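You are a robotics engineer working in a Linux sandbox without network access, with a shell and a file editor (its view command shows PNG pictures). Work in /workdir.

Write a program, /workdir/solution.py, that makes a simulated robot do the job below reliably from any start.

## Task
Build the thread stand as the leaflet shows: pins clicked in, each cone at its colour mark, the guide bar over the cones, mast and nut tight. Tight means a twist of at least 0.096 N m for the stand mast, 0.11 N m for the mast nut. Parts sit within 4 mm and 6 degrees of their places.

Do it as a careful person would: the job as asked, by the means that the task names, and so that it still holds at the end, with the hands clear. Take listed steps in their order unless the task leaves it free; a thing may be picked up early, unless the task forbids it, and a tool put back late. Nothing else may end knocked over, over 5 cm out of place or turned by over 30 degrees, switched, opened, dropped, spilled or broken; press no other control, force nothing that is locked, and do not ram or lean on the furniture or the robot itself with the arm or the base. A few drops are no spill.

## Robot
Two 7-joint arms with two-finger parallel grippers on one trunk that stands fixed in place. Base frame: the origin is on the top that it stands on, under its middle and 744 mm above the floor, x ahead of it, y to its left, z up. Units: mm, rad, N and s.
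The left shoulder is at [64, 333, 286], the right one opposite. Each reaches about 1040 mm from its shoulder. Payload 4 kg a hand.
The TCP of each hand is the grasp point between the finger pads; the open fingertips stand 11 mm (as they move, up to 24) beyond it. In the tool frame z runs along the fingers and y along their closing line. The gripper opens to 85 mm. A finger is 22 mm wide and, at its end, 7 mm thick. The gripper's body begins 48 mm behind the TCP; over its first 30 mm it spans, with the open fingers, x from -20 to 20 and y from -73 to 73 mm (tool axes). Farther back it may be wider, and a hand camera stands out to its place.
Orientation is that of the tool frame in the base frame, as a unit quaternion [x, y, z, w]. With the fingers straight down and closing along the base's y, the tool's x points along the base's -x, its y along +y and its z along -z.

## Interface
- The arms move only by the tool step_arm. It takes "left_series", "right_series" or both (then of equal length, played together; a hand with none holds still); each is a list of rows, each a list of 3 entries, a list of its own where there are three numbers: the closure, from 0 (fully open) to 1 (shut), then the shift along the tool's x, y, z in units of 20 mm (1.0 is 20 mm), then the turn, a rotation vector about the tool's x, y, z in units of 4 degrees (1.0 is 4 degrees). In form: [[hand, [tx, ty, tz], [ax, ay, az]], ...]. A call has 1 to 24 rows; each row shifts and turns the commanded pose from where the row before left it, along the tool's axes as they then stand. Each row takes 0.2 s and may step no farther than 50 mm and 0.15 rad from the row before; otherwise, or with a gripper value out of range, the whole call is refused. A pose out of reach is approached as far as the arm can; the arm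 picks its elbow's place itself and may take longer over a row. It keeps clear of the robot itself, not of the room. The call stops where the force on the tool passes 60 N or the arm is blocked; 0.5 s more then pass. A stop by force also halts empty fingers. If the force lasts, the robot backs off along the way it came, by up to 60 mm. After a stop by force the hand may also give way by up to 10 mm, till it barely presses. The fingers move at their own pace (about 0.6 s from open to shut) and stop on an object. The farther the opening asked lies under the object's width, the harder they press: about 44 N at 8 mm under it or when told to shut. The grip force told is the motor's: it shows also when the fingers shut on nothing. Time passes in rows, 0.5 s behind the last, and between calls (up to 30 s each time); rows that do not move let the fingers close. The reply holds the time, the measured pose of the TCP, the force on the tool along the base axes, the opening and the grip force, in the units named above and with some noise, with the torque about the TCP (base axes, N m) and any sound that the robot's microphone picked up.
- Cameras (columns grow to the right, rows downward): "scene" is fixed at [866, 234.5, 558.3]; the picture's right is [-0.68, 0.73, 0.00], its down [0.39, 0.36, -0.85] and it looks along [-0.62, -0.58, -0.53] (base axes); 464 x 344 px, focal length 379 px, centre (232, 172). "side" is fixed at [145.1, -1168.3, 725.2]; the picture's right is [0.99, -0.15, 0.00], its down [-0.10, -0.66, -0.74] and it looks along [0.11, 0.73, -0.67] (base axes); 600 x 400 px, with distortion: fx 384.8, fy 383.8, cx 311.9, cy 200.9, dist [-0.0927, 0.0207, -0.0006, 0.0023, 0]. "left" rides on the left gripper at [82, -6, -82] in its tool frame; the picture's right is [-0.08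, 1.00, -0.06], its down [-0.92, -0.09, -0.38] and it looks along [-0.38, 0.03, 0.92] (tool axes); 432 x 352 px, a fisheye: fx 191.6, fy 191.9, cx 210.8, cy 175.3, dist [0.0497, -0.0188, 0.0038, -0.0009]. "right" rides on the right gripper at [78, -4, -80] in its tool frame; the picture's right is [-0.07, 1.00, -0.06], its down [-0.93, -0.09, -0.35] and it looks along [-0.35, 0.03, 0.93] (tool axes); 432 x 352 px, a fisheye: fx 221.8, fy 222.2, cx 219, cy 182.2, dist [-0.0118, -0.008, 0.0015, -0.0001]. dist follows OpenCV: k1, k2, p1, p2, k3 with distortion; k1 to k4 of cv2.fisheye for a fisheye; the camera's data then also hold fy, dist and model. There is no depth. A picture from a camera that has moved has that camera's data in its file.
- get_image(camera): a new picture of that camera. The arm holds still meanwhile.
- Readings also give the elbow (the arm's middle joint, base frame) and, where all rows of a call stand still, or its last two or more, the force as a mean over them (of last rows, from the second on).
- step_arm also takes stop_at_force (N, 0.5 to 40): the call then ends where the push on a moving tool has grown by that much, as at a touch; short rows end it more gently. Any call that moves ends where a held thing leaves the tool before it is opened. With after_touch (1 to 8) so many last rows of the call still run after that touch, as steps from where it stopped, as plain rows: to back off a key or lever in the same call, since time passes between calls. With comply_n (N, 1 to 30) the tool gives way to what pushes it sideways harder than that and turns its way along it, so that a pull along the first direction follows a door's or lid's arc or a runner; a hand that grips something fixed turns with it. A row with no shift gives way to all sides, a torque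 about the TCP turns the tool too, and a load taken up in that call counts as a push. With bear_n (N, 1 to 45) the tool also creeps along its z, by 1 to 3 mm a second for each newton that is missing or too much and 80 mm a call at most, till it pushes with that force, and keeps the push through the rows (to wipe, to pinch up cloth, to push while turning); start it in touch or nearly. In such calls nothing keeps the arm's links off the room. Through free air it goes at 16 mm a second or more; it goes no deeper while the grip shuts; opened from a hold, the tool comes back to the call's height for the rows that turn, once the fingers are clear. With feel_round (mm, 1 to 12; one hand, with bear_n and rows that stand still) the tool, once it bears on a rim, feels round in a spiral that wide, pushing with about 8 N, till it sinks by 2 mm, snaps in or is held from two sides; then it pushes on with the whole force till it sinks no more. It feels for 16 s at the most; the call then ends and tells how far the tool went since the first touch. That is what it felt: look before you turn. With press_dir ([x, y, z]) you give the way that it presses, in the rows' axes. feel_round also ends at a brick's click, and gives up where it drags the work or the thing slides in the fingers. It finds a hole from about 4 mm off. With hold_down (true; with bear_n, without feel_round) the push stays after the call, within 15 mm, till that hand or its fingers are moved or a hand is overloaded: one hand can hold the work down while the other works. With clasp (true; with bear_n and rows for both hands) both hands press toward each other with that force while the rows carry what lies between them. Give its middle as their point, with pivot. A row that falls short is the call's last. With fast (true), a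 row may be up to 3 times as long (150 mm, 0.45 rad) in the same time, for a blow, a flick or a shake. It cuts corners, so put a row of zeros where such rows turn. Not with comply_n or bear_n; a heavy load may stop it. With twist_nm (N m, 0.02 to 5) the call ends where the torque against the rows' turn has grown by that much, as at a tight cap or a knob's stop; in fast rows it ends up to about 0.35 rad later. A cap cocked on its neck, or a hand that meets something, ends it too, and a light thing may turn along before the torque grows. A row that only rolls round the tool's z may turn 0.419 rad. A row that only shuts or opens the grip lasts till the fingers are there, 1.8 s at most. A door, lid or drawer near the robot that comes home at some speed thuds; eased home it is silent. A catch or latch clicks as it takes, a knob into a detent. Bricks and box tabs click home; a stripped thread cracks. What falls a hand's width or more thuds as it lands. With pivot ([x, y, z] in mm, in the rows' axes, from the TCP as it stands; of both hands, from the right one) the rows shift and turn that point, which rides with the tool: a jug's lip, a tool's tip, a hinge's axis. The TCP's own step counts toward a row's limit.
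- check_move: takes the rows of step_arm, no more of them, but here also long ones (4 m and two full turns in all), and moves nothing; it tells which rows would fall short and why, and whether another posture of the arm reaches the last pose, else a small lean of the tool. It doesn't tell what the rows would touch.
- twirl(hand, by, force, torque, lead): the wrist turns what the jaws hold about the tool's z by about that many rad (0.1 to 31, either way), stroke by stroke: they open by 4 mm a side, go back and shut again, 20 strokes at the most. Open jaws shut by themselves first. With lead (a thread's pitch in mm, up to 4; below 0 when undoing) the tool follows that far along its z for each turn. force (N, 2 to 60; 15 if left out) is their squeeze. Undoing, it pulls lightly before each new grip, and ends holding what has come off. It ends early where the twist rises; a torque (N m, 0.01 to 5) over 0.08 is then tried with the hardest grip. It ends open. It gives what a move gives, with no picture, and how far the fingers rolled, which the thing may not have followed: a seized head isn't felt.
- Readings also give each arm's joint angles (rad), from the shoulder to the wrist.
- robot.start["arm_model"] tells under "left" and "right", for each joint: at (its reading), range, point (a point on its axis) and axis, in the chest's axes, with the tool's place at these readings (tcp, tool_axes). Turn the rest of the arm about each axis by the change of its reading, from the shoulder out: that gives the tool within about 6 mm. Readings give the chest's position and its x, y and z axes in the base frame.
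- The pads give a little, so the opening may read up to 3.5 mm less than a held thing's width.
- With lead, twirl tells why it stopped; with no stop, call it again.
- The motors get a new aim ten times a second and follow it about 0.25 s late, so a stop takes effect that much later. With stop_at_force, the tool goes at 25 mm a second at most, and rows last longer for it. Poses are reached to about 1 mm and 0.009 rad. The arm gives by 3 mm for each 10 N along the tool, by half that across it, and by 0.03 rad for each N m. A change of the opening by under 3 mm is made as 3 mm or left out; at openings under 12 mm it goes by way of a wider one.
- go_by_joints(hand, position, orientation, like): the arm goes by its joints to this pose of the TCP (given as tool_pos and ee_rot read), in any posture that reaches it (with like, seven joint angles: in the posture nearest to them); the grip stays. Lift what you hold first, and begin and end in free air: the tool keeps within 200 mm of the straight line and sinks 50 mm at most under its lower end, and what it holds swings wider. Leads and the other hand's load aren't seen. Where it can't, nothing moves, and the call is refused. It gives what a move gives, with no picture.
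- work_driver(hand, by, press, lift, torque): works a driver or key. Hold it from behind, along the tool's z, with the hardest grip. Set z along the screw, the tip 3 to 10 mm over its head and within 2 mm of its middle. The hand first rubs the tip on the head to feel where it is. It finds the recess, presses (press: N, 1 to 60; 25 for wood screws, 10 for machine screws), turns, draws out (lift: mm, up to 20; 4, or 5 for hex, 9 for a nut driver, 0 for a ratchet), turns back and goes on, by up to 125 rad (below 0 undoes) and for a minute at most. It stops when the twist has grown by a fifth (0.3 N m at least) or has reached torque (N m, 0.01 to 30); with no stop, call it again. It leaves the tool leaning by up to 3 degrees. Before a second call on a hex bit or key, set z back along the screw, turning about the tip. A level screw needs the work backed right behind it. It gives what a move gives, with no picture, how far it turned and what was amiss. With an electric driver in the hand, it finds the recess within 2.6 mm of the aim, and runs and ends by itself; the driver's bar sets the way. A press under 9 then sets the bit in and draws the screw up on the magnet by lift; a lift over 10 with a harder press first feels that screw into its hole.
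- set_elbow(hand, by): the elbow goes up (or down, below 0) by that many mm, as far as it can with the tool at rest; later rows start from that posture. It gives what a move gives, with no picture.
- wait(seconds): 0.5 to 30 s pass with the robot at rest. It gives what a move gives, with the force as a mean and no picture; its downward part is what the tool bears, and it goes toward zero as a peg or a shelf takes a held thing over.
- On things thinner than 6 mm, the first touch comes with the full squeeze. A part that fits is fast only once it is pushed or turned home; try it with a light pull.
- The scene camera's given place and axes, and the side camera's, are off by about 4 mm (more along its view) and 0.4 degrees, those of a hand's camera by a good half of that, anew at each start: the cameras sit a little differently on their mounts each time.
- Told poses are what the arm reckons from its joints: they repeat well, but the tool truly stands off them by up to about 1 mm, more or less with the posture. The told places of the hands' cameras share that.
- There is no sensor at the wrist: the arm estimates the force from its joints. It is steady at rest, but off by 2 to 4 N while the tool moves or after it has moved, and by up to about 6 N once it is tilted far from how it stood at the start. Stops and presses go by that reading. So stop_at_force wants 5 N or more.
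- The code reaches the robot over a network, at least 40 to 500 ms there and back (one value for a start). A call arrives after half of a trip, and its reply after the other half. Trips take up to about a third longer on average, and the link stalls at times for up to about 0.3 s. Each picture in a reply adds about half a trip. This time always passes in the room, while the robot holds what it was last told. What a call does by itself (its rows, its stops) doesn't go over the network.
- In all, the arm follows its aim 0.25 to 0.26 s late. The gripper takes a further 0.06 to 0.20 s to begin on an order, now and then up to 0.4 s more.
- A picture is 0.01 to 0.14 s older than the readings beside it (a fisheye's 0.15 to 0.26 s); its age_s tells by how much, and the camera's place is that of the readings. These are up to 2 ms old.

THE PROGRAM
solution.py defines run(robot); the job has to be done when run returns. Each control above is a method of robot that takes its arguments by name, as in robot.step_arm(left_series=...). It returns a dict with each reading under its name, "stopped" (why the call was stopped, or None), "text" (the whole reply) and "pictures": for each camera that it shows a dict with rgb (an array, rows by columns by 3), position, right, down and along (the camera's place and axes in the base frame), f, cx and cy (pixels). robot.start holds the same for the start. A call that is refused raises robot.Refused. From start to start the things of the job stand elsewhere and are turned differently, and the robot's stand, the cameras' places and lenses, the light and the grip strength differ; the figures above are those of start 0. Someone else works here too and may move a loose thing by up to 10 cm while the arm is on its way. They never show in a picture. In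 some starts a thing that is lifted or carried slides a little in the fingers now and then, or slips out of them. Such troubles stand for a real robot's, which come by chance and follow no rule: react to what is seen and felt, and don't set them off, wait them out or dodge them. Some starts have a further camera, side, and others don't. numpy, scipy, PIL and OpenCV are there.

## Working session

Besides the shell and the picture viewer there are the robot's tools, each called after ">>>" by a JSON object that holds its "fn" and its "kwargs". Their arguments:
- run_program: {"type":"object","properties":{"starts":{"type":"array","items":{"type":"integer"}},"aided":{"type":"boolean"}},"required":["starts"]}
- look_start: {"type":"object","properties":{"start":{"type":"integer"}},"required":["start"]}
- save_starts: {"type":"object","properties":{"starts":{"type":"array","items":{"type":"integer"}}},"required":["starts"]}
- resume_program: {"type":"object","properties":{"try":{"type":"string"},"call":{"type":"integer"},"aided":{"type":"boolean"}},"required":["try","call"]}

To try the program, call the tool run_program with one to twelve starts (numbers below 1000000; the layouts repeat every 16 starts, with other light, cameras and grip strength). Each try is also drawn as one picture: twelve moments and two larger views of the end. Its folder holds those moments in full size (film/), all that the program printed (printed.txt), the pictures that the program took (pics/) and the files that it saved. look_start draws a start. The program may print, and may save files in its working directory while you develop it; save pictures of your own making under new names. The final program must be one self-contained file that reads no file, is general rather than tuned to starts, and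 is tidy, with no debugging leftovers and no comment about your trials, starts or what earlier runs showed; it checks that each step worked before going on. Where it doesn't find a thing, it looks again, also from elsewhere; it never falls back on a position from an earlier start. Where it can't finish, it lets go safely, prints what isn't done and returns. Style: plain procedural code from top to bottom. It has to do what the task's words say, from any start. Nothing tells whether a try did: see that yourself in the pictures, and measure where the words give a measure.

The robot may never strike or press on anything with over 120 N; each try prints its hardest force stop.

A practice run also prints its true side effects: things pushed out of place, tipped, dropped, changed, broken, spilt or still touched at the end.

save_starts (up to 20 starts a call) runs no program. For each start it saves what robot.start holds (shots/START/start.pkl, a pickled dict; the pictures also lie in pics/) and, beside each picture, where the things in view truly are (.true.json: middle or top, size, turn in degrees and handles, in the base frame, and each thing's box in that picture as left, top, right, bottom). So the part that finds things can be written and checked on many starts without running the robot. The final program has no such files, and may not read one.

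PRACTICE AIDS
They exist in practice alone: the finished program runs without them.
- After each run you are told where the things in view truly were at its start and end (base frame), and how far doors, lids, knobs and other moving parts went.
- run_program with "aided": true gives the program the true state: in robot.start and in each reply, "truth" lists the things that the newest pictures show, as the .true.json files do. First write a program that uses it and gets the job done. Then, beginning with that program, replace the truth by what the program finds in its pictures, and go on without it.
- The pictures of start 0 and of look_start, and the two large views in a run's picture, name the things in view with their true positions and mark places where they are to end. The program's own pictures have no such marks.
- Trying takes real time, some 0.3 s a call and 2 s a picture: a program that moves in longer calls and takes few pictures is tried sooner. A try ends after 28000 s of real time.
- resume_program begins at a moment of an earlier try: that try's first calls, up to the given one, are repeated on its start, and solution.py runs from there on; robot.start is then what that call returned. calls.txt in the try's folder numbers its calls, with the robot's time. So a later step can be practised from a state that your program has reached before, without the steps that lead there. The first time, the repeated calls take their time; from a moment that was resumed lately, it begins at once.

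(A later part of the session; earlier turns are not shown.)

```bash
cd /workdir && cat src/6_job.py
```

```text
# ---------------------------------------------------------------- the job

STEPS = [("mast", 0.0)] + [(kind, SEATS[i]) for kind in ("pin", "pad", "holder", "cone") for i in (1, 2, 0, 3)] + [
    ("bar", 0.0), ("nut", 0.0)]
TIGHT = {"mast": (0.17, 0.14, 0.115), "nut": (0.14, 0.125)}
PITCH = 1.2


def steer(arm, point, target, **options):
    """Brings a point that rides with the tool to target, allowing for the arm's present lag."""
    return move(arm, arm["aim"][0] + target - arm["place"] - arm["axes"] @ point, **options)


def choose(job, kind, seat):
    parts = [part for part in job["loose"] if part["kind"] == kind]
    if kind == "cone":
        parts = [part for part in parts if seat == min(SEATS, key=lambda x: np.linalg.norm(job["marks"][x] - part["colour"]))]
    if not parts:
        raise Setback(f"no {kind} is in sight")
    return max(parts, key=lambda part: part["score"])


def take(job, part, seat):
    """Picks a part up."""
    arm, kind = job["arm"], part["kind"]
    width, height = job["scale"] * GRIPS[kind][0], part["spine"][-1, 2]
    yaw, lean = plan_take(job, part, seat)
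    axes = tool_axes(yaw, lean)
    hover = height - job["scale"] * GRIPS[kind][1] + 25
    set_opening(arm, width + FINGER_PLAY)
    travel(job, part["origin"] + grip_offset(job, kind, axes) + hover * UP, axes)

    view = look(arm)
    ways = freedoms([3, 3, 0.5], [0, 0.3, 1], part["axes"]) if kind == "bar" else freedoms([3, 3, 0])
    seen = refine([view], part, ways, (6, 4, 3, 2, 2), 0.3)
    log("hover", kind, seen["score"], seen["origin"] - part["origin"]); show(view, seen)  # DEV
    if seen["score"] < 0.2:
        raise Setback(f"the {kind} is not where it was")
    part.update(seen)
    if kind == "bar":
        axes = tool_axes(min(grip_yaws(kind, part["axes"]), key=lambda other: -np.cos(np.radians(other - yaw))), lean)
    tilt = rotation(np.cross(UP, part["axes"][:, 2]))
    place, axes = part["origin"] + tilt @ grip_offset(job, kind, axes), tilt @ axes
    move(arm, place + (hover - 8) * UP, axes)
    if steer(arm, ZERO, place, stop_at_force=10) and arm["place"][2] > place[2] + 3:
        raise Setback(f"the fingers met something above the {kind}")
    if kind == "pad":
        set_opening(arm, width + 3)
    set_opening(arm, width - (6 if kind == "pad" else 10))
    job["held"] = dict(part, origin=(part["origin"] - arm["place"]) @ arm["axes"] * [1, 0, 1],
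                       axes=arm["axes"].T @ part["axes"], lean=lean)
    job["loose"] = [other for other in job["loose"] if other is not part]
    move(arm, place + 30 * UP, step=15)
    log("gap", arm["gap"], width)  # DEV
    if abs(arm["gap"] + 1.5 - width) > 4:
        job["held"] = None
        raise Setback(f"the {kind} is not in the fingers")


def check_grip(job, view):
    """Sees how the part sits in the fingers."""
    arm, part = job["arm"], carried(job)
    if arm["gap"] < job["scale"] * GRIPS[part["kind"]][0] - 7:
        job["held"] = None
        raise Setback(f"the {part['kind']} slipped from the fingers")
    seen = refine([view], part, freedoms([1, 0.5, 0], [0, 0, part["kind"] == "bar"], arm["axes"]), (5, 4, 3, 3), 0.2)
    free = refine([view], part, freedoms([3, 1, 3], [1, 3, 0], arm["axes"]), (5, 4, 3, 3), 0.2)  # DEV
    log("held", seen["score"], (seen["origin"] - part["origin"]) @ arm["axes"], "free", free["score"], (free["origin"] - part["origin"]) @ arm["axes"], np.degrees(rotation_vector(free["axes"] @ part["axes"].T)) @ arm["axes"]); show(view, seen, job["base"])  # DEV
    if seen["score"] > 0.2:
        job["held"].update(origin=(seen["origin"] - arm["place"]) @ arm["axes"], axes=arm["axes"].T @ seen["axes"])


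def put(job, seat):
    """Lowers the part in the fingers onto its mate."""
    arm, held = job["arm"], job["held"]
    kind = held["kind"]
    entry, lowest, home = LEVELS[kind]
    cost, yaw, extra, tilt = plan_put(job, kind, seat, held["lean"])
    log("put", cost, yaw, extra, tilt)  # DEV
    axes = tool_axes(yaw, held["lean"])
    axes = rotation(np.cross(axes @ held["axes"][:, 2], UP)) @ axes @ rotation([0, np.radians(tilt), 0])
    travel(job, on_base(job, seat, entry + 30) - axes @ held["origin"], axes)
    view = look(arm)
    track_stand(job, view)
    check_grip(job, view)
    for height in (entry + 12, entry + 7, entry + 3):
        steer(arm, held["origin"], on_base(job, seat, height))
    log("off", carried(job)["origin"] - on_base(job, seat, entry))  # DEV
    steer(arm, held["origin"], on_base(job, seat, home if kind in SCREWED else lowest) + extra * UP, stop_at_force=8)
    depth = on_base(job, seat, entry)[2] - carried(job)["origin"][2]
    log("depth", depth, "over home", carried(job)["origin"] - on_base(job, seat, home))  # DEV
    if depth < 4:
        raise Setback(f"the {kind} did not go on")
    if kind in SCREWED:
        screw(job)
    job["built"].append(dict(held, origin=on_base(job, seat, home), axes=job["base"]["axes"], seat=seat))
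    job["held"] = None
    set_opening(arm, job["scale"] * GRIPS[kind][0] + FINGER_PLAY)
    top = max(post[3] for part in job["built"] if part["seat"] == seat for post in part_posts(part))
    move(arm, at_height(arm["place"], top + 45))
    if kind == "pin":
        press(job, seat)
    view = look(arm)
    track_stand(job, view)
    seen = refine([view], job["built"][-1], freedoms([1, 1, 4], [0, 0, 3 * (kind == "bar")]), (6, 4, 3, 2, 2), 0.3)
    log("placed", seen["score"], seen["origin"] - job["built"][-1]["origin"]); show(view, seen)  # DEV


def roll(arm, degrees, sink, **options):
    """Rolls the tool about its z, clockwise from above, while it sinks. Tells whether a twist stopped it."""
    count = int(abs(degrees) / 20) + 1
    place, axes = arm["aim"]
    rows = [[1 - arm["opening"] / 85, [0, 0, sink / count / 20], [0, 0, degrees / count / 4]]] * count
    return play(arm, rows, (place + sink * axes[:, 2], axes @ upright(np.radians(degrees))), **options)["stopped"]


def screw(job):
    """Turns the part in the fingers down its thread, stroke by stroke, and tightens it."""
    arm, kind = job["arm"], job["held"]["kind"]
    width = job["scale"] * GRIPS[kind][0]
    place, axes, joints = arm["place"], tool_axes(heading(arm["axes"][:, 0])), arm["joints"]
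    for stroke in range(16):
        if roll(arm, STROKE, PITCH * STROKE / 360, twist_nm=0.06):
            set_opening(arm, width + 9)
            roll(arm, STROKE / 2 - (heading(axes[:, 0]) - heading(arm["axes"][:, 0]) + 80) % 360 + 80, 0)
            for torque in TIGHT[kind]:
                reply = take_reply(arm, arm["robot"].twirl(hand=arm["hand"], by=0.7, force=40, torque=torque))
                if "twist" in str(reply["stopped"]):
                    return
        set_opening(arm, width + 9)
        roll(arm, 80 - (heading(axes[:, 0]) - heading(arm["axes"][:, 0]) + 80) % 360, 0)
        swing(arm, place - min(0.4 * stroke, 2.5) * UP, axes, joints)
        set_opening(arm, width - 6)
    raise Setback(f"the {kind} does not get tight")


def press(job, seat):
    """Presses a pin home with the shut fingertips."""
    arm, posts, top = job["arm"], obstacles(job, job["built"][-1]), on_base(job, seat, 80)
    body, options = hand_points(0), []
    for lean in sorted(range(-24, 25, 4), key=abs):
        for yaw in range(0, 360, 15):
            axes = tool_axes(yaw, lean)
            place = top - tip_reach(0) * axes[:, 2] - 15 * UP
            gap = min(room(job, body @ axes.T + place, posts), 16)
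            turn = np.linalg.norm(rotation_vector(axes.T @ arm["axes"]))
            if gap > 3:
                options.append(((16 - gap) ** 2 / 8 + abs(lean) + turn, place, axes))
    for _, place, axes in sorted(options, key=lambda option: option[0]):
        if plan_column(arm, place, axes, place[2] + 50, 0) is not None:
            break
    else:
        raise Setback("the pin's top is out of reach")
    log("press", np.degrees(np.arccos(-axes[2, 2])))  # DEV
    set_opening(arm, 0)
    travel(job, place + 35 * UP, axes)
    tip = tip_reach(0) * UP
    steer(arm, tip, top - 15 * UP, stop_at_force=40, step=2)
    log("pressed", arm["place"] + arm["axes"] @ tip - top, arm["sounds"][-1:])  # DEV
    move(arm, place + 50 * UP)
    set_opening(arm, 40)


def run(robot):
    arm, base = find_base(robot)
    job = {"arm": arm, "base": base, "scale": base["scale"], "loose": [], "built": [], "held": None,
           "leaflet": [(*(base["origin"] + base["axes"] @ [x, 245, 0])[:2], 50, 270) for x in range(-150, 151, 50)]}
    measure_base(job)
    log("marks", job["marks"])  # DEV
    job["trays"] = [job["base"]["origin"] + job["base"]["axes"] @ [x, -30, 0] for x in (-330, 330)]
    for centre in job["trays"]:
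        survey(job, centre)
    for kind, seat in STEPS:
        for attempt in range(3):
            log("=====", kind, seat, attempt); keep_job(job, kind, seat)  # DEV
            try:
                if not job["held"]:
                    take(job, choose(job, kind, seat), seat)
                put(job, seat)
                break
            except (Setback, robot.Refused) as why:
                print(kind, seat, why)
                log("SETBACK", why)  # DEV
                move(arm, arm["place"] + 60 * UP)
                if not job["held"]:
                    set_opening(arm, 85)
                    for centre in job["trays"]:
                        survey(job, centre)
        else:
            print("Not done:", kind, seat)
            return
    move(arm, arm["place"] + 60 * UP)
```

```bash
cd /workdir && ls dev runs* 2>/dev/null | head -80; cat dev/R.py dev/S.py dev/lg.sh dev/sum.py dev/resume.py dev/state.py; cat dev/e3.py
```

```text
dev:
R.py
S.py
Z.py
a.png
b.png
build.sh
cal.pkl
e1.py
e2.py
e3.py
found.pkl
kin.py
ld.py
lg.sh
lib.py
ls.py
ls.txt
mot.py
o.txt
resume.py
scene.png
sh.py
side.png
state.py
sum.py
t.py
t2.py
t3.py
t4.py
t5.py
t6.py
t7.py
t8.py
t9.py

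runs:
002_start9
003_start9
004_start9
005_start15
006_start9
007_start9
008_start0
008_start1
008_start10
008_start13
008_start15
008_start2
008_start4
008_start5
008_start7
008_start8
009_start1
009_start4
009_start9
010_start4
011_start4
012_start1
012_start15
012_start3
012_start4
012_start7
012_start9
013_start0
013_start10
013_start11
013_start12
013_start13
013_start14
013_start15
013_start2
013_start4
013_start5
013_start6
013_start8
014_start12
014_start13
014_start4
014_start5
from S import *
import sys,os
class Run:
    def __init__(s,name):
        s.dir=f'/workdir/runs/{name}'; s.recs=[]
        with open(s.dir+'/dev.pkl','rb') as f:
            while True:
                try: s.recs.append(pickle.load(f))
                except EOFError: break
        s.vs=[x for t,x in s.recs if t=='view']; s.jobs=[x for t,x in s.recs if t=='job']; s.shows={}
        for t,x in s.recs:
            if t=='show': s.shows.setdefault(x[0],[]).extend(x[1])
        s.files=[f for f in sorted(glob.glob(s.dir+'/pics/*.png'),key=lambda f:int(f.split('/')[-1].split('_')[0])) if '/000_' not in f]
        s.scale=s.jobs[0][2]['scale'] if s.jobs else .96
    def part(s,p):
        if p is None: return None
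        return dict(p,outline=new_part(p['kind'],s.scale,0,0)['outline'] if p.get('kind','base')!='base' else base_outline(s.scale))
    def job(s,i):
        arm,j=s.vs[i]; j=dict(j,arm=dict(arm,robot=Fake(0)))
        for k in('loose','built'): j[k]=[s.part(p) for p in j[k]]
        for k in('base','held'): j[k]=s.part(j[k])
        return j
    def view(s,i):
        arm=s.vs[i][0]
        return make_view(load(s.files[i]),arm['mount'],[b@arm['axes'].T+arm['place'] for b in finger_boxes(arm['gap'])])
if __name__=='__main__':
    # R.py cols scale run:idx,idx,a-b[:raw] ...
    cols,scale=int(sys.argv[1]),float(sys.argv[2]);ims=[]
    for a in sys.argv[3:]:
        name,sel,*raw=a.split(':');r=Run(name.replace('/','_start'))
        for x in sel.split(','):
            for i in (range(int(x.split('-')[0]),int(x.split('-')[1])+1) if '-' in x else [int(x)]):
                v=r.view(i);im=cv2.resize(v['rgb'].astype(np.uint8),None,fx=2,fy=2,interpolation=cv2.INTER_CUBIC)
                if not raw: im=draw(v,[(r.part(p)['outline'],p['origin'],p['axes']) for p in r.shows.get(i,[])],2,im)
                cv2.putText(im,f'{name} {i}',(4,24),0,0.8,(0,255,0),2);ims.append(im)
    sheet(ims,cols,'/workdir/dev/a.png',scale/2)
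import glob,pickle,json
for _f in sorted(glob.glob('/workdir/src/[0-9]*.py')): exec(compile(open(_f).read(),_f,'exec'))
from ld import *
def log(*a): pass
class Fake:
    def __init__(s,n): s.start=pickle.load(open(f'/workdir/shots/{n%16}/start.pkl','rb'))
def truth(n):
    T={}
    for f in glob.glob(f'/workdir/shots/{n}/pics/*.true.json'):
        for t in json.load(open(f))['things']: T[(t['name'],tuple(t['centre']))]=t
    return list(T.values())
def views008(n,mount=np.zeros(6)):
    st=Fake(n).start; out=[]
    for f in sorted(glob.glob(f'/workdir/runs/008_start{n}/pics/*.png'))[4:]:
        h=f.split('_')[-1][:-4]; p=load(f); p0=st['pictures'][h]
        A=lambda p:np.stack([p[k] for k in ('right','down','along')],1)
        R0=Rotation.from_quat(st[h+'_ee_rot']).as_matrix()
        hand=[(b@R0.T+st[h+'_tool_pos']-p0['position'])@A(p0)@A(p).T+p['position'] for b in finger_boxes(85)]
        out.append(make_view(p,mount,hand))
    return out
def draw(view,items,z=2,im=None):
    if im is None: im=cv2.resize((view['rgb']*(0.6+0.4*view['open'][...,None])).astype(np.uint8),None,fx=z,fy=z,interpolation=cv2.INTER_CUBIC)
    for o,org,ax in items:
        P,T,sh,w=(i[0] for i in o(org[None],ax[None],view['position']))
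        for q in (project(view,P[w>0])+.5)*z-.5: cv2.circle(im,tuple(np.round(q*8).astype(int)),6,(255,0,255),-1,cv2.LINE_AA,3)
    return im
# lg.sh run/start "label" nlines [v]
f=runs/$(echo $1 | sed 's,/,_start,')/log.txt
if [ -n "$4" ]; then P='^travel\|^loose\|^detect'; else P='^travel\|^loose\|^detect\|^   \.'; fi
sed -n "/$2/,\$p" $f | grep -v "$P" | sed 's/ q \[[^]]*\]//; s/head pan, tilt: \[[^]]*\]//; s/the commanded pose is now the measured one//; s/  */ /g' | head -$3 | cut -c1-230
import sys,re,glob
kind=sys.argv[2]
for f in sorted(glob.glob(f'/workdir/runs/{sys.argv[1]}*/log.txt')):
    for b in open(f).read().split('===== ')[1:]:
        if not b.startswith(kind): continue
        L=b.split('\n');g=lambda k:next((re.sub(r'\s+',' ',l[len(k):]) for l in L if l.startswith(k)),'')
        pl=re.findall(r'-?[\d.]+',g('plan '+kind))
        print(f.split('start')[1].split('/')[0],L[0],'lean',pl[-1:] and pl[-1],'gap',g('gap'),'|put',g('put'),'|',g('held').split('free')[-1],'|',g('placed'),g('SETBACK'))
from R import *
import base64,zlib,re
# resume.py "run/start:kind seat attempt" ... -> dev/state.py
out={}
for a in sys.argv[1:]:
    name,label=a.split(':');name=name.replace('/','_start');r=Run(name)
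    L=open(r.dir+'/log.txt').read().split('\n');heads=[i for i,l in enumerate(L) if l.startswith('=====')]
    k=[j for j,i in enumerate(heads) if L[i].startswith('===== '+label)][0]
    clock=float([l for l in L[:heads[k]] if l.startswith('   .')][-1].split()[1])
    C=[l for l in open(r.dir+'/calls.txt') if re.match(r'\s*\d',l)]
    T=[(abs(float(re.findall(r'\d+\.\d+',l)[0])-clock),int(re.findall(r'\d+',l)[0]),l) for l in C]
    print(name,min(T)[1:]);j=r.jobs[k][2];out[tuple(j['arm']['place'])]=r.jobs[k]
open('/workdir/dev/state.py','w').write('''
import base64,zlib
def restore(robot):
    states=pickle.loads(zlib.decompress(base64.b64decode(%r)))
    kind,seat,j=min(states.values(),key=lambda s:np.linalg.norm(s[2]['arm']['place']-robot.start[s[2]['arm']['hand']+'_tool_pos']))
    part=lambda p:p and dict(p,outline=new_part(p['kind'],j['scale'],0,0)['outline'] if p.get('kind','base')!='base' else base_outline(j['scale']))
    for k in('loose','built'): j[k]=[part(p) for p in j[k]]
    for k in('base','held'): j[k]=part(j[k])
    j['arm']['robot']=robot; keep_job(j,kind,seat); log('=====',kind,seat,'resumed')
    return j,kind,seat
'''%base64.b64encode(zlib.compress(pickle.dumps(out))))

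import base64,zlib
def restore(robot):
    states=pickle.loads(zlib.decompress(base64.b64decode(b'eJzNXHlcTOv/nxbCLcWXhCgu7dyU69rPQ4hKypYlmWmdRppqZlpsFSquIowbN1RclLVs2eocW2UryRrSpiwRQlniN3OeczKdmTOL+/pdzh+dO+f9fJ7zfN7P8/k8y3lfUZqbNs1i4NdSoVm8fqBgYVDEwPle3BCfgQsFAXx/VkgIK0IY35bnxQpghQg3CuPb4GVEd29+RJCP+Im671Dh6lVxwqlCM0eNeLWRQmdnZ4evogv/48jgCz3t2v29RXRl8IAwVlSOrcFub9fOF78iMYlH166KrpGesFScMF4jiOUttMccvjVRgxWyUCj+D002K9Bb1IwQfz82X3RfyPX2CcARdRZfyFaL154f4uPFDeTxQwRefFE72ZrxWoHe0KGNQkdGjNBOzVMIm63mqBUjZLdt7Qq7g7Qjq+2GalYKmpfPe48OHRBe7JZ4HPHwSkov61GAFF8x+2tu6UeE1SN23Srz9eg5/7NrctXfI8mjrnfQvteECkXmouayAv18hGxjdl9xC9j9Wt7vqB4rZFustgtKFBmP47bDiDu4zbvxKS9JDSPugIozpiYPPfkoDeFrF3jUj9aUwlObJ3bqPpOBEXcpHLYriOsfyJfZLg3YrnTYB84Av6XyMbxH2zPhfbYjwHvzIB9jEBfel1cnAfxeLcBs8YsD8PJbnOG9fRi0H7QI4HDDFPj8aTSG2+0Pg7+7T4H1mMXA596hsLztFPheC+L5Az/ojyYr3J+nhDvU6xXiN86f+yqmHmkwusGdr5WHkAjiNjcLrVuLlg9ITG0adBxZKwjuqVNej450Ll7v/qUeSRlpdfPvmgTU6Y/VY5iPE9E61xO9Y56vR/7HOl9i6VOPXPxyePGbzAKELH9sd0S++fANKFn/ADvD55VDeiCfM17fmOzpgpDtwd1pywvw9/aR6VAM7s5Q2e4ovvDqNfheQTLq1oB1G5BM4zfLGAwG7kTIdHs+lxswnxUus3UaJN0TCXdQ0k3qnXSXcJ8sh5K/SXvxOwXxbbzYPjxZw5VsMhxkJ1HijuD3e8GAYJMrCPTmCeeJ0wgvkBUkJG4+8e14bK4gwNsnRBEdDZPhwNtOBAJZtxY3yCfQP9BPaA/GwTaLU5NAZmy1hRVab7i3n8f9qIPlHGbYYk8rEd7M8wO6XHyKlqT9GVY04AKSlLaNveFdGXp0wuw3vgFFCBGxASwvWZmkFQWijEum2ZbcSsSHch2GMGgua4+xhZ++1qNLm/UwJ09mSzniN0rikHGOOL3IG79x+vcKG6dVobOGHS0IzS1CPi7jnOFvZKOLuxy0r1ikBuA4YKLioHI9UYPAMVlFcOHLDZHLBSxdQoyippbGwtHvJ+r6b92lwfJfKKeq4WcLT6zcywP8ykFhDvMjMbOIMUy9MZDWf8MnOcAV4eL3xAoF8ZqeLJ4PPt+14Ynna2IGHfZHh4fWc54g+Awa35Yrmh79A+W4M6XwZNSRTyGg66UOSUZeK7DPTJMd/rPMoTsR8hyyD2jr55+ZjXQ6aPrs3oP6loZ3hL8REqdzpVk8qX6thz2oEcEKIzz4cMijqF1aI+FBG/HKg3RuxNW7TV2xFxBiL2AHCthH2dnxbQK4XBEXonDGFwYL/EULA7Y+eye91zl9NtlOPBkGdt/b6HS5IgGbGv+ZVfvlPqrYayW7USEOxy0vyD9Q1rjVdNSE74uiq2Fq3fvVnXsMA6riVlt2LNJz0Qd0eMWbD3O1zxgDG/sTE/ZP6g7HQQqkn/cPy8vXvWVseXEDuAJ5iVJcX8yaO2Iuyq2Cb+GcYENKcN8Foq5in5bfS0cnhaSYccOAueeMpzYT1mAfhXrjt2Y9+I97iV3AvkIycHg2ous4nGCAfUOu69hX7bviFwDHDbjrxseYN5R23aHk/vBlR5aAf2500dt9JgG7zrX7bCS4+wNdPxDRuXCgb41yrgtL7uGu/5MFez1/0XWlXc+0P2l1dsESYBs00lat7xqsqDqJbc76ka7vDv/9F/TxY6VcT+38Ae914wdncNdBJ4diCdfj27K5cHkhh4GZo/frBIwNAe0OGXxS04zHOhR8yr7NvfHfMyC9YiHzEkZnC1P0AKAqDvOONZjXVDCqfKoFDQ5AZL+Ty/c+NpHCtSY4L+gYawfMzyUJx5Z0ocXXrPIYZ3e2f6u8VjZndjPaqFxUpw50KxXTF9XlFN6/WMTDIon+5RiqMRjy+nZv1fGGE+95wO48Mn6J8zqsosjsz6fW//3o5liKG0oQcM/50JwMU+UIiLJNwwc4k7cXxvboW8WqEJDj1Shsv4sHjmxm6VZUrcYu5i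09tbf+5o8lwKA8/MnEB0omt16/4VMa8+/9cAT8ubxEFQLmL6qPKD0cDJ72mPaXX24CdkjrvH7GzMs/lgDHPZN2dtinHAHl8d73xe9IjcmAE9v9qmuSKU7Tiyte1MihYM2Rt9pOp0LBueCpnmMNeVjniW99R56u+gkS3C9EghvLVKM3HzNwqiCcNxRQn5NrKzqczHE5SRUvOqz8gwYHoPHYiR01hkOkcLhmmwSsb65zO3dsMI29C/B/46u93dlWCr/211f3KdemA9hO6RxK4sKzlbt5rwdJ4Vu4TSG6z+nt1873t+g02g0s1p8ZWcnsRYuT9pI5OM3LR6/q92fKpSDO4ip8bj2deQ2PwL9ZFyQjcLGCCDwj3Ha4KX0ReKthVmHWl4sJH/fIrN9Y899H4J8SERg9d3DtfLenyhEQWVOMT0KbQm/iETik9p4qBNiXP1Pf1lMAro67sc03MgDr3fAupcetRz+WAE2jj0XDy5VLQca7LzzCc/C4RjwXM6wGY6oQMPrUaTRtwWJwJA25nLKGh6mveD0xtbbsxxKQC6qWMH6vUG4ZchDBZ+HUGyl4Di6fYiW5uYjX8GTJX2P6NlQOK40TgFETYsMr3byw586sqYaYgRL7/l1ftNTy/6xHZ/cqwUrWX0RXCjL/1u8TjCCn96Xlrb+IIC7Hku+JcNMRz7x4V+xRj9+S92V6BiOHkAVLc2xqc+ffv9fzBbHvl5WCTcgUjGkyGIXvljO69Z+PUQn01+7aU5ffD1BxuLzsBUg8OU292vrQXFp7Kk61Z09enu8wbBatPRWn2g/+oLbP+/x0WnsqTrVn7Ipeu2yyK609FZftv6MC/x1p7W3x9o2jtafiVPsteP0jaO2puGx7SwX2lrT2VDsp/igXzfulytHhNP4rsB9Baz8E8ktrT8Wp9ttg/9LaU3GqvRocX7T2VJxm/NPaU3Ga+KO1p+I08U9rT8Wp9kR+obWn4lR7ySXOXYGTB6e9kjN8YwA+sQG9Qjy/M5sutM7vgQK+3PyetWGXzeHugaD89JhMrfELsal33tS1PVfyEyyxFZ9tNnwejj1KN5ciXRFOkr4rMu60zmZ1Whyuo81bdY4a6m00Ym+1cp3zTwF+BsDwPnkb76SIcGID5BPfxlPgH8AnzqLFm6GFLJ78nvr+E/hpxAn7bzQn8K4KTuArJE7gZfWUHjkTM9TpqmAw6Bb7inByM1Q6V3+XH4cOB2B42u3LdTxpnNwMJdf89Sp4KZ29C/hk6abfGCuNk5uZucHdRi5JpKt/Njh9/A5L7W9pvIP/u9Suk+aBnp+T4mJ30r2fCRaPmXXglwPS+KhBEbUJJZ7gfqxBSeJxuvZ5A9Pn8Qf5MzW+GyczEhV/fyDsS6K6H6ia+CXbY7qaFA43a35gR/qSW0hPtVbBkv9ujo7mukrllupB6/BgYea54MESlT23EH790AzwYQUKHRnxmjwfFl9oT76ZTHFB4g9XcgInraP3RaOjISCvndnjP6pXYowGk5Nu894qkeKmEIFhSgmcX4jAmfwvA0epUwSYjaRPKhXhRw/nDPtfOwugCCdPI6QaTwRej3u6K3IROhyA/PBP6ZPfd5XCycDjG9QWPtgvjZOB1/fEjbcLvKRxeBI7DTwL69Ex1EYaJwPzZdWAsP13daVwYW2mc2KXmeCgZvrCsI5arQZm9+Bz7PRk5bZQYJvxQ3xgspLgOZ564mW8Rzk2onTn2I5jK7q1aI+IjeXv6vI3ls0JuiPt7XjAe/WLiVqV0Zix0mPSiRhzfShjsgMxJh0UjMnHrcYkZ5z6t41l9/O6Sf84KMlKlOMDfE7buxmysvePq9KsANVYOb5n38vljiEg7Wi33drd4rCJSrMykfDagMJKOyU/Mj+nZyXdVtN31RIlZ/wIf3ysRF1OwFmJ4npJjhUGMVaYKrHy5G1+5+p9PKB3+pOuj0cktllpVkivu1BY0VaSlUZ6VrYxu7o2NpQpdxJuNAQ/CI6y+4qzkrrxwTUZY4VkxSdek+0T4C10jtcSZX7fAB98mWQG34st2TU7evUESX3gAOd+K0IS4qA+0NFmckc1vpAoPZLjuq/p+kTJ0nXra14Zfo2RVfqEW/NnroGjZOm9t9I98oNWyio9eHyGc+38yZKl/bsvuBpcuVxW6UybGakee6ZIljabN2C44fRoWaX1ExkfOI0ukqWvjnk0JWFNpKzSN2Jvp5n0nCpZ2uGSl2Vl4JJWpUWLzoWskAU8sRikZQzKPz3qWHcdT32zBuHnh4yrb0vxjmtJd/I/AOTex6fy1GtbYTTw4uAXkJa8IH9FUD22EjfXtyvETy8PLSogzJVpPMhmlOHm3WbAI7CajucRQhbGD2FF4Lou+hq2hs288KwqBASZTt81PDeh9XKb1spuWnermn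OhYIvjrza6C0JaWfkI4iTlq1d9JTsM9+fuIslHeKnPqohcRSslXxkaV5liKuVErMXue9b/dfkK6v3UrtvN7AfIsYADv3UuLUM89cQCrEZkaMO+YcD6CopmPy1a1u8tMmGJqW/OLA1MCRErp70Gg/Fz6liJplGlrICUskKp3GRCisoHZL7Ef0/zhOXWE9LTI35EuYVQYrcsDEpUt4ZBu6hw+Ns7Ev5exYP2w5ZCu/xoolxwy3O8njziubG7ElLW1h5Rr1foHlxkegXlsde/WILUt8wIo8Ri1V73kfH2IR90n2YjO8Yfb2i+WYecOKRRG29WhfLudH4zpugJElq+tdOunEsILmq9XoMU+d6q5VhWIyybGdYWGSVogtkLnVzrx6hY02r3sZZ4bkfeCRmnBSnvRBWrWQmP/r8ErUT1BrK7YhSmpKaVqIYiax2Okv6TvwkcIXmQx4t8WWurhm852dKTyilbVdS5ki/DB7A2JVC+U+pK1Gnt8M5drXukFnAYEWif/KUZbVIP3d/XRhPE3A8LMUmsRGyDnG8GvslHDCImZzm2KDzlqF1bNVaUffGmiFJuS55VKHgle/Ng04rlthY1iLkDs0iYVIM0qK0Ndnt8Dj2kU5T41agGKbzU9HVTRg2a7r3pvdWkc+gV4er+OQ6XUUyooTV4tT+6NSv4gr2rMppXcpR7nJqkrW5Zi0KB6hFC9roKFf0x0BTt6qHsNRFtG73Jbk3Ac6TdfsM53iMOoQplr62Hy2uKrLQdpprylawtqnln/4EvfIHHjOmXlj9fBBI6c0P9enrJE7+S3CZvn9OUbVqDvGzn6jRicw1iHJXw1l3rPOo+rPOZMYY1yLWBZkhTeg26fYvVLJ1t59Dcwafu6m6/jDJLwwaFHmaisw2jxtY61SvSv94PFN7ulVGrjP6VdGpnUVTWr1lsENEGubVnHA+YTQl+wRxgizvFmaMhczki6VnPxc+CzR6KRombzpX43d9W4wfhb4TE5eetV1JC2Ebsl/w9gk+yhLDrDl6yYeq/hBDHSdQOzhTRHwFnk/g/N2uIQ1GGKJbzUbQg56yU7dI3QhCH3mdu6YSCkfrTeg+pGw/6dR+0Tu1UN6UJIR1S5LBShMjXyBKvjKKrZJJlqUWFJ71Mlg5/PrabSUGiPqDDrUPWG/5VZwzyhjc1am6EMllOlJgavH+ar/h16fNMKaUsSbqo0tQ/yuARWWE0lFYtzfumLOJsFXetch04u3pVaO8ewaB2SzJjFGcUyPCcd9R884/pQE6GuN37xX++8VPnjNWnXyOilHNEkT9iboRboK4yZAXkJrG8+Lu4GXWrj5dOuxAQfCSZt+qWA/ZLxKblfz/5ibgxNT6oe3mtKtxgCzGcm6jOgVCQZVX8fdyMj7VOe9ccCur1jYeWrbPDBp164Drq9k/ETWXS0ZFFeTWqcNN/HlSIBHrD86wVppSYapHkKuYn2iTqJT+HC1J8TXmPHOZg+bv3gN69DX4cPzQKXeJ9GF0NcPoYCFTFYdazBnuOpfQfniIt0oU4AOgZgUEXM1MpfO2c6X0O5dqB5jyTnAxd6aNfEg/pkpPrzjChZtU+E/uXBv/5RIXeZy68DIXoFfnwpCLH5DolMpo1lImMXOaypIIVC8FmxvkDwrtjsYMNKWe8kB/Y8xxtzVaRMap9bUA1XxVuUnWFUMe6tT38irk1/sZ3cdNob3U6JY4DbnayXqp52xoEevgXdZ3zE3Fzq+3B4jKGKtww3NvAz+/D2+LclJtc+z5uBEWFnS1HcMDoj+bJxvOmAJOilBWLP//IjErhRqfWxjnGVKWZ+HA1PtuUl02Fq5XAAkpMEQpgxey4+a8+mp8SDJK27Xx+LH854FtMyC7I+oHs0HzKg++T+zWv07tXD7xOSWt+yYUkHU6mVLs3ERVIgbQmmEypHQPtn7SfJ60JhgvUSeDe0y71Ja+lNcHQ3gXs9Kl8ty1WWhPcsc0Ku13tZwDYTmlNL4lX3r5ZvKy/jRSeU3hs52lTentm4gHTxdFuQLguYbOBjM/cJE7aU1L+2Eto1KPbKqW17g+r8eE59q+L+IQ/810eJXTdNZUJXaNFZWj61yCwziVBd2p+FOh5pv9CVrcfGboLWoducfL2XurDVVoMuZTiumFQNhGqio5H3P0ubrZ/Of9yJp8DzLbs0+k+Nhow11pUuHj+yJRP4WZ8wuGLpaaqcGPcb2wFPl7idsAFY1nnk9/FzQWNxszNu/xB9OW11tM5K8CBumBu9vqfiJt67SU3soVVqoybJZnwU4tOR5jyB1tRNhhQcKyYHK9M7V1V1/3AxvY7t/Q9HwOMUuJyi5ebK02Oa68MdVBXj6ovX17WeDYLbX/tn33BbViI0YR/pr87m4XUb50TP06EF6zumx3T3Bf1Eg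x2bavHQmbcXLxyx9zkXDWncN4n4ssnTcY3kcj4Yglybl/LYwGR0hJk9fRnfT0P9QNUHC6eewMSD1Iv7rz0q7QEmQ6n2vetDA1KiJSWINPhVPuSs4aF275KS5DpcKp9bNo5y4OR0hJkOly2/9ISZDpcdvulJch0ONU+EK9fWoJMh8u2l5Yg0+FUe6od1Z76nOb9UuXocBr/FdiPoLW/DfmltafiVPsQ2L+09lScah8HxxetPRWn2t+E45vWnorTxB+tPRWniX9aeypOtSfyC609FafaU1ZUg965+NoZP1NlE93vEMz6hpb4nVlrQz1CweXIirM/Ovsjp+jLDPAwaf3dZxUrQNfLR1maqT/V+YlSp8rnZg/e4NRAL1Cmw8ku6a6Ta/T5mjotDhf15tSua7j+YRznuiqLmiiDm7iaK/VRL3xRk6prWCBTqUzs23CxsuJ+/LdfTEyJLyJXKF9MzhJfTMwVfDFpktAv0fSjnsQsLk++TLcvUYST+zZ7qwFzT6J0OAAfCq72mnNJGif3bft9Aso/3qCzdwHz1bV3Jj+Qxsl9V6eUfT4ja+jqnw0ujHA0e1gvjd+K+5LVdvs8EHb32bOlH+jezwQWgj8P9NboLYWHpv5abtbBCzzoZBGEakvjsH0+QM9xyPQ1a6XlycriZDaj4hrN9n7O4/2A+6g1E3bEqknhcF/pByzXXzv+0EmNGkpHrL0PcH4tVWV/4LEMF7sxdwjwLMg4++qKYh0zkR7FUmbFYXVMfdSq40n+YMznxefqRgcB965rZq5z7KJ0WJnRhBVGhJWpgrD6rDislD0OgZmMXtxMh+eEB1kJp1kARTh5rELFybAsm8O7OyGKDgcgJa/TJ8YQaZwMS5ZNZq/Tz6VPqMmw/HW7MxCk0Z1gTwMfHnu6veZK42TYRhePjI3poSdtfyjLJ3n6TFAZtW6Om6uW1OQ9w0LzWUaZCsO2PGEtPgMwe8NvQ+WR6oSe939tGAyHJ6IO53RpQxE6w+2ufhtltrsbtl4oTbzsB7I6qj/xdAgF01UctGSuv0ozF5ip8PUcbnf7t2m13S3I/6CdkVSuyoJnyhM81Bkv4T9wwNAplc0Z+E7OZk1Wizv6hAPGvW66Y5XupzJnJgQnFyic5RCc9fu3nF31qTSwTVTliIDp4A61wDEN8Bskk3lNgrOmb+OM+X2c1bsyHmyI8AXOG6JHDzu2SGXOjAhOsimcHSE46/1vOTNakZmqG35flWOVdd1gbDrFwW+T9uckx9mrb+OM5EyuhFovsw8XPT9C8t9TPeXQ6G0RNh/IEBc7+f+yanrKGMnSa6s379r41EdWaeHHmFmX3MdLlkZ/PW6woVuArNJ31zDMR/eYJFk6POvp+IK+wbJKG/Za/OHwHSfJ0p1cwyPzh/Fllba+87F6o4OLZOmMV21P5rmEySp902joZGfzqZKlxyZuenPRb1Gr0spLqCWH/Ju5uIq6vG4qrqLGjF3vK6GillxTvO4Fd1b3beAnuPI0ZYTUkjUENOBaamOBP/5PYTAPpucpoaWWPC8Pq8f/14by5E34p1LG+9/PKienJit5OSIv845ZMAD2a9deOmKBSe4G5BpWv9a913GeL5i7vS+f37yi1TZCLKoWDPw/AZvQ2w==')))
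    kind,seat,j=min(states.values(),key=lambda s:np.linalg.norm(s[2]['arm']['place']-robot.start[s[2]['arm']['hand']+'_tool_pos']))
    part=lambda p:p and dict(p,outline=new_part(p['kind'],j['scale'],0,0)['outline'] if p.get('kind','base')!='base' else base_outline(j['scale']))
    for k in('loose','built'): j[k]=[part(p) for p in j[k]]
    for k in('base','held'): j[k]=part(j[k])
    j['arm']['robot']=robot; keep_job(j,kind,seat); log('=====',kind,seat,'resumed')
    return j,kind,seat
def run(robot):
    arm, base = find_base(robot)
    job = {"arm": arm, "base": base, "scale": base["scale"], "loose": [], "built": [], "held": None,
           "leaflet": [(*(base["origin"] + base["axes"] @ [x, 245, 0])[:2], 50, 270) for x in range(-150, 151, 50)]}
    measure_base(job)
    job["trays"] = [job["base"]["origin"] + job["base"]["axes"] @ [x, -30, 0] for x in (330, -330)]
    for centre in job["trays"]:
        survey(job, centre)
    keep_job(job,'pad',0)
    pads=[p for p in job['loose'] if p['kind']=='pad']
    width=54*job['scale'];rng=np.random.default_rng(int(base['origin'][0]*100))
    cases=[(l,d,s,t) for l,d in ((0,0),(-8,0),(-16,4),(-24,5.6),(-32,3.5)) for s in (3,6,10,20) for t in (0,2.5)]
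    rng.shuffle(cases)
    for n,(lean,dx,squeeze,back) in enumerate(cases):
        if not pads: break
        part=pads[n%len(pads)];yaw=heading(part['origin']-arm['shoulder'])+rng.uniform(-18,18)
        try:
            axes=tool_axes(yaw,lean)
            if room(job,hand_points(width+10)@axes.T+part['origin']+grip_offset(job,'pad',axes),obstacles(job,part))<2: log('RES skip room');continue
            travel(job,part['origin']+grip_offset(job,'pad',axes)+40*UP,axes);set_opening(arm,width+8)
            part.update(detect(job,[look(arm)],'pad',part['origin'],40,0)[0])
            if part['score']<.35: pads=[p for p in pads if p is not part];log('RES skip');continue
            place=part['origin']+grip_offset(job,'pad',axes)-dx*upright(np.radians(yaw))[:,0]
            move(arm,place+4*UP); steer(arm,ZERO,place-7*UP,stop_at_force=5,step=1)
            z0=arm['place'][2]-place[2]
            if back: move(arm,arm['aim'][0]+back*UP)
            set_opening(arm,width-squeeze);g=arm['gap'];z1=arm['place'][2]-place[2];fz=arm['force'][2]
            job['held']=dict(part,origin=(part["origin"]-arm["place"])@arm["axes"]*[1,0,1],axes=arm["axes"].T@part["axes"])
            if g<width-3.5: show(look(arm),carried(job))
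            st=move(arm,arm['place']+15*UP,rest=22)
            view=look(arm);p=carried(job)
            free=refine([view],p,freedoms([3,1,3],[2,6,0],arm["axes"]),(6,5,4,3,3),0.2);show(view,free)
            log('RES',lean,squeeze,back,'LOST' if st else 'ok',z0,z1,fz,g-width,arm['gap']-width,free['score'],*((free["origin"]-p["origin"])@arm["axes"]),*(np.degrees(rotation_vector(free["axes"]@p["axes"].T))@arm["axes"])[:2],DEVS['views']-1)
            if not st: move(arm,place+2*UP)
        except Setback as e: log('RES skip',e)
        job['held']=None
        set_opening(arm,width+10);move(arm,arm['place']+30*UP)
```

View /workdir/start0/pics/000_side.png

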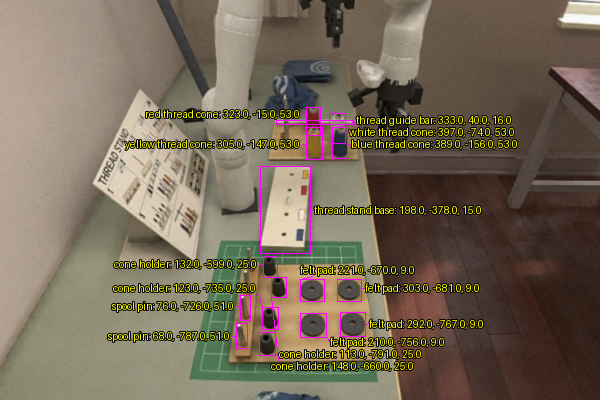

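```bash
cd /workdir && cat runs/013_*/log.txt runs/012_*/log.txt runs/009_*/log.txt | grep '^   \.' | sed 's/.* q \[[^]]*\]//; s/head pan, tilt: \[[^]]*\]//' | sed 's/-\?[0-9][0-9.]*/N/g' | sort | uniq -c | sort -rn | cut -c1-420 | head -50
```

```text
   8385 
   1419  
    528  stops so far: N, the hardest at N N
    320  fingers rolled: N strokes: N
     82  stopped in row N (right hand): the torque grew by the amount asked; the commanded pose is now the measured one
     51  stopped in row N (left hand): the torque grew by the amount asked; the commanded pose is now the measured one
     35  stopped in row N (right hand): the force on the tool changed by as much as was asked; the commanded pose now lies on the row's line, as far along as the tool got
     24  stopped in row N (left hand): the force on the tool changed by as much as was asked; the commanded pose now lies on the row's line, as far along as the tool got
     23  heard: snap stopped in row N (right hand): the force on the tool changed by as much as was asked; the commanded pose now lies on the row's line, as far along as the tool got
     20  stops so far: N, the hardest at N N fingers rolled: N strokes: N
     20  heard: snap
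     20  fingers rolled: N strokes: N stopped: the twist at the wrist rose to the torque asked for
     19   fingers rolled: N strokes: N
     17  heard: snap stopped in row N (left hand): the force on the tool changed by as much as was asked; the commanded pose now lies on the row's line, as far along as the tool got
     10  stops so far: N, the hardest at N N stopped in row N (right hand): the torque grew by the amount asked; the commanded pose is now the measured one
     10  stopped in row N (left hand): the held thing left the tool; the commanded pose is now the measured one
      8   heard: snap
      6   stopped in row N (left hand): the torque grew by the amount asked; the commanded pose is now the measured one
      3  stops so far: N, the hardest at N N stopped in row N (right hand): the held thing left the tool; the commanded pose is now the measured one
      3  stopped in row N (right hand): the held thing left the tool; the commanded pose is now the measured one
      3  stopped (right hand): the held thing left the tool; the commanded pose is now the measured one
      3   stopped in row N (right hand): the force on the tool changed by as much as was asked; the commanded pose now lies on the row's line, as far along as the tool got
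      3   stopped in row N (left hand): the force on the tool changed by as much as was asked; the commanded pose now lies on the row's line, as far along as the tool got
      3   fingers rolled: N strokes: N stopped: the twist at the wrist rose to the torque asked for
      2  stops so far: N, the hardest at N N stopped in row N (right hand): the force on the tool changed by as much as was asked; the commanded pose now lies on the row's line, as far along as the tool got
      2  fingers rolled: N strokes: N stopped: the grip shut on nothing
      2   stopped in row N (right hand): the held thing left the tool; the commanded pose is now the measured one
      2   heard: snap stopped in row N (right hand): the force on the tool changed by as much as was asked; the commanded pose now lies on the row's line, as far along as the tool got
      2   heard: snap stopped in row N (left hand): the force on the tool changed by as much as was asked; the commanded pose now lies on the row's line, as far along as the tool got
      1  heard: thud stops so far: N, the hardest at N N stopped in row N (right hand): the held thing left the tool; the commanded pose is now the measured one
      1  heard: thud stopped (right hand): the held thing left the tool; the commanded pose is now the measured one
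      1  heard: thud
      1  heard: snap stops so far: N, the hardest at N N stopped in row N (right hand): the force on the tool passed its limit at N N (the readings are from after the stop); the commanded pose is now the measured one
      1  heard: snap stops so far: N, the hardest at N N stopped in row N (right hand): the force on the tool changed by as much as was asked; the commanded pose now lies on the row's line, as far along as the tool got
      1  fingers rolled: N strokes: N stopped: the jaws are shut, and hold nothing
      1  fingers rolled: N strokes: N stopped: the arm has no room for the strokes
      1   stopped in row N (left hand): the held thing left the tool; the commanded pose is now the measured one
```

```bash
cd /workdir && sh dev/lg.sh 013/5 "===== pin" 32 v; sh dev/lg.sh 009/4 "===== mast" 40 v | tail -22; cat dev/ld.py dev/Z.py
```

```text
===== pin -52.0 0
 wall 61673
plan pin -52.0 (6.824002732969369, 269.99999078528435, -16)
 . 421.6 r [200.4, -377.2, 255.9] F [-1.4, 0.0, -0.1] g 25.7 0.1
 . 422.7 r [200.4, -377.2, 255.9] F [-1.3, -0.2, -0.1] g 25.7 0.0
 . 426.4 r [60.9, -689.5, 156.5] F [0.6, -0.2, 0.4] g 25.7 0.0
 . 427.4 r [61.0, -689.9, 132.3] F [0.9, -0.3, -0.3] g 25.7 0.1
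 . 428.5 r [60.9, -689.5, 131.6] F [1.4, -0.4, -0.3] g 25.7 0.0
 view 18
hover pin 0.52 [-0.24 0.41 0. ]
 . 430.2 r [61.1, -688.9, 123.7] F [0.9, 0.2, -0.1] g 25.7 0.1
 . 432.7 r [60.3, -688.9, 82.9] F [0.9, -0.5, -0.2] g 25.7 0.0
 . 434.1 r [60.2, -688.7, 82.6] F [0.8, -1.1, -0.2] g 11.5 33.9
 . 435.4 r [60.5, -689.4, 112.5] F [0.2, 0.9, -1.5] g 11.5 33.9
gap 11.5 11.79
put 2.02 305.32 0 0
 . 436.6 r [60.4, -689.3, 137.8] F [-0.1, -0.7, -0.4] g 11.5 34.5
 . 439.7 r [194.2, -428.4, 137.2] F [-0.4, -0.2, 0.3] g 11.5 34.1
 . 440.7 r [194.0, -428.9, 126.2] F [0.6, 0.1, -0.1] g 11.5 34.0
 . 441.8 r [193.8, -428.7, 125.7] F [1.1, 0.1, 0.0] g 11.5 34.1
 view 19
stand 0.81 [-0.57 -1.03 0. ] -0.07
held 0.44 [ 0.36 -0.34 -0. ] free 0.47 [-0.47 -0.48 0.65] [ 0.23 -0.15 0. ]
 . 443.5 r [192.6, -429.0, 107.8] F [0.3, 0.7, -1.8] g 11.5 33.7
 . 444.6 r [194.1, -430.6, 103.4] F [-1.5, 0.1, 0.1] g 11.5 34.0
 . 445.6 r [192.3, -429.1, 99.7] F [-0.5, -0.4, 0.4] g 11.5 33.8
off [-0.87 0.61 3.36]
 . 446.9 r [193.1, -430.0, 88.2] F [-1.2, -0.6, 3.9] g 11.5 34.2
depth 8.14 over home [-0.09 -0.28 6.6 ]
 . 448.2 r [193.2, -430.1, 87.2] F [-0.8, -0.4, -0.1] g 26.4 0.0
 . 449.4 r [193.1, -430.3, 138.1] F [-0.1, 0.6, -0.8] g 26.4 0.0
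press 12.0
 . 155.6 l [197.1, 309.9, 233.2] F [-0.4, 1.2, -0.6] g 14.8 28.6
 . 156.3 l [197.1, 309.9, 233.2] F [-0.7, 1.3, -0.5] g 14.8 28.8
 view 16
stand 0.79 [0.65 0.31 0. ] 0.08
held 0.48 [-0.37 -0.14 0. ] free 0.46 [-1.35 -0.35 1.36] [ 0.34 -0.03 -0. ]
 . 157.4 l [197.6, 309.8, 216.1] F [-0.4, 0.7, -0.3] g 14.8 28.9
 . 158.2 l [197.4, 309.2, 211.2] F [-0.4, -0.3, 0.4] g 14.8 28.8
 . 159.0 l [198.8, 309.3, 207.8] F [-1.6, -1.1, 0.3] g 14.8 28.0
off [ 1.08 -0.37 2.84]
 . 160.5 l [197.5, 309.0, 194.4] F [-0.8, 0.4, 1.0] g 14.8 28.5 stopped in row 1 (left hand): the force on the tool changed by as much as was asked; the commanded pose now lies on the row's line, as far along as the tool got
depth 10.56 over home [-0.22 -0.67 5.43]
 . 161.3 l [197.4, 309.1, 194.4] F [-1.1, -2.6, 0.6] g 14.8 28.2
 view 17
 . 222.1 l [197.2, 308.7, 192.8] F [-0.5, 0.7, -0.8] g 24.0 0.2 fingers rolled: 15.01 strokes: 6
 . 301.0 l [197.4, 309.0, 189.0] F [-1.4, -0.4, -0.2] g 22.8 0.0 fingers rolled: 15.045 strokes: 7 stopped: the twist at the wrist rose to the torque asked for
 . 302.0 l [197.4, 309.0, 189.0] F [-1.6, -0.4, -0.2] g 28.8 0.1
 . 303.0 l [197.5, 309.4, 252.3] F [-2.4, 0.2, -2.0] g 28.8 0.1
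 . 303.9 l [197.4, 309.3, 252.8] F [-1.6, 0.1, -1.6] g 28.8 0.1
 view 18
stand 0.77 [-0.39 0.15 0. ] -0.06
placed 0.59 [ 0.16 0.15 -0.17]
===== pin -52.0 0
import json,glob,numpy as np,cv2
from PIL import Image
def load(f):
    f=f[:-4] if f.endswith('.png') else f
    j=json.load(open(f+'.json'))
    for k in ('position','right','down','along','dist'):
        if k in j: j[k]=np.array(j[k])
    j['rgb']=np.array(Image.open(f+'.png').convert('RGB'))
    return j
def sheet(ims,cols,out,scale=1):
    ims=[cv2.resize(i,None,fx=scale,fy=scale,interpolation=cv2.INTER_CUBIC if scale>1 else cv2.INTER_AREA) for i in ims]
    h=max(i.shape[0] for i in ims);w=max(i.shape[1] for i in ims)
    M=np.zeros((h*(-(-len(ims)//cols)),w*cols,3),np.uint8)
    for k,i in enumerate(ims): M[k//cols*h:k//cols*h+i.shape[0],k%cols*w:k%cols*w+i.shape[1]]=i if i.ndim==3 else i[...,None]
    Image.fromarray(M).save(out)
from R import *
# Z.py cols zoom gamma run:idx:x0,y0,x1,y1[:raw] ...
cols,z,g=int(sys.argv[1]),int(sys.argv[2]),float(sys.argv[3]);ims=[]
for a in sys.argv[4:]:
    name,sel,box,*raw=a.split(':');r=Run(name.replace('/','_start'));x0,y0,x1,y1=[int(t)*z for t in box.split(',')]
    for i in map(int,sel.split(',')):
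        v=r.view(i);im=cv2.resize((255*(v['rgb']/255)**g).astype(np.uint8),None,fx=z,fy=z,interpolation=cv2.INTER_CUBIC)
        if not raw: im=draw(v,[(r.part(p)['outline'],p['origin'],p['axes']) for p in r.shows.get(i,[])],z,im)
        im=im[y0:y1,x0:x1].copy();cv2.putText(im,f'{name} {i}',(4,14),0,0.5,(0,255,0),1);ims.append(im)
sheet(ims,cols,'/workdir/dev/a.png',1)
```

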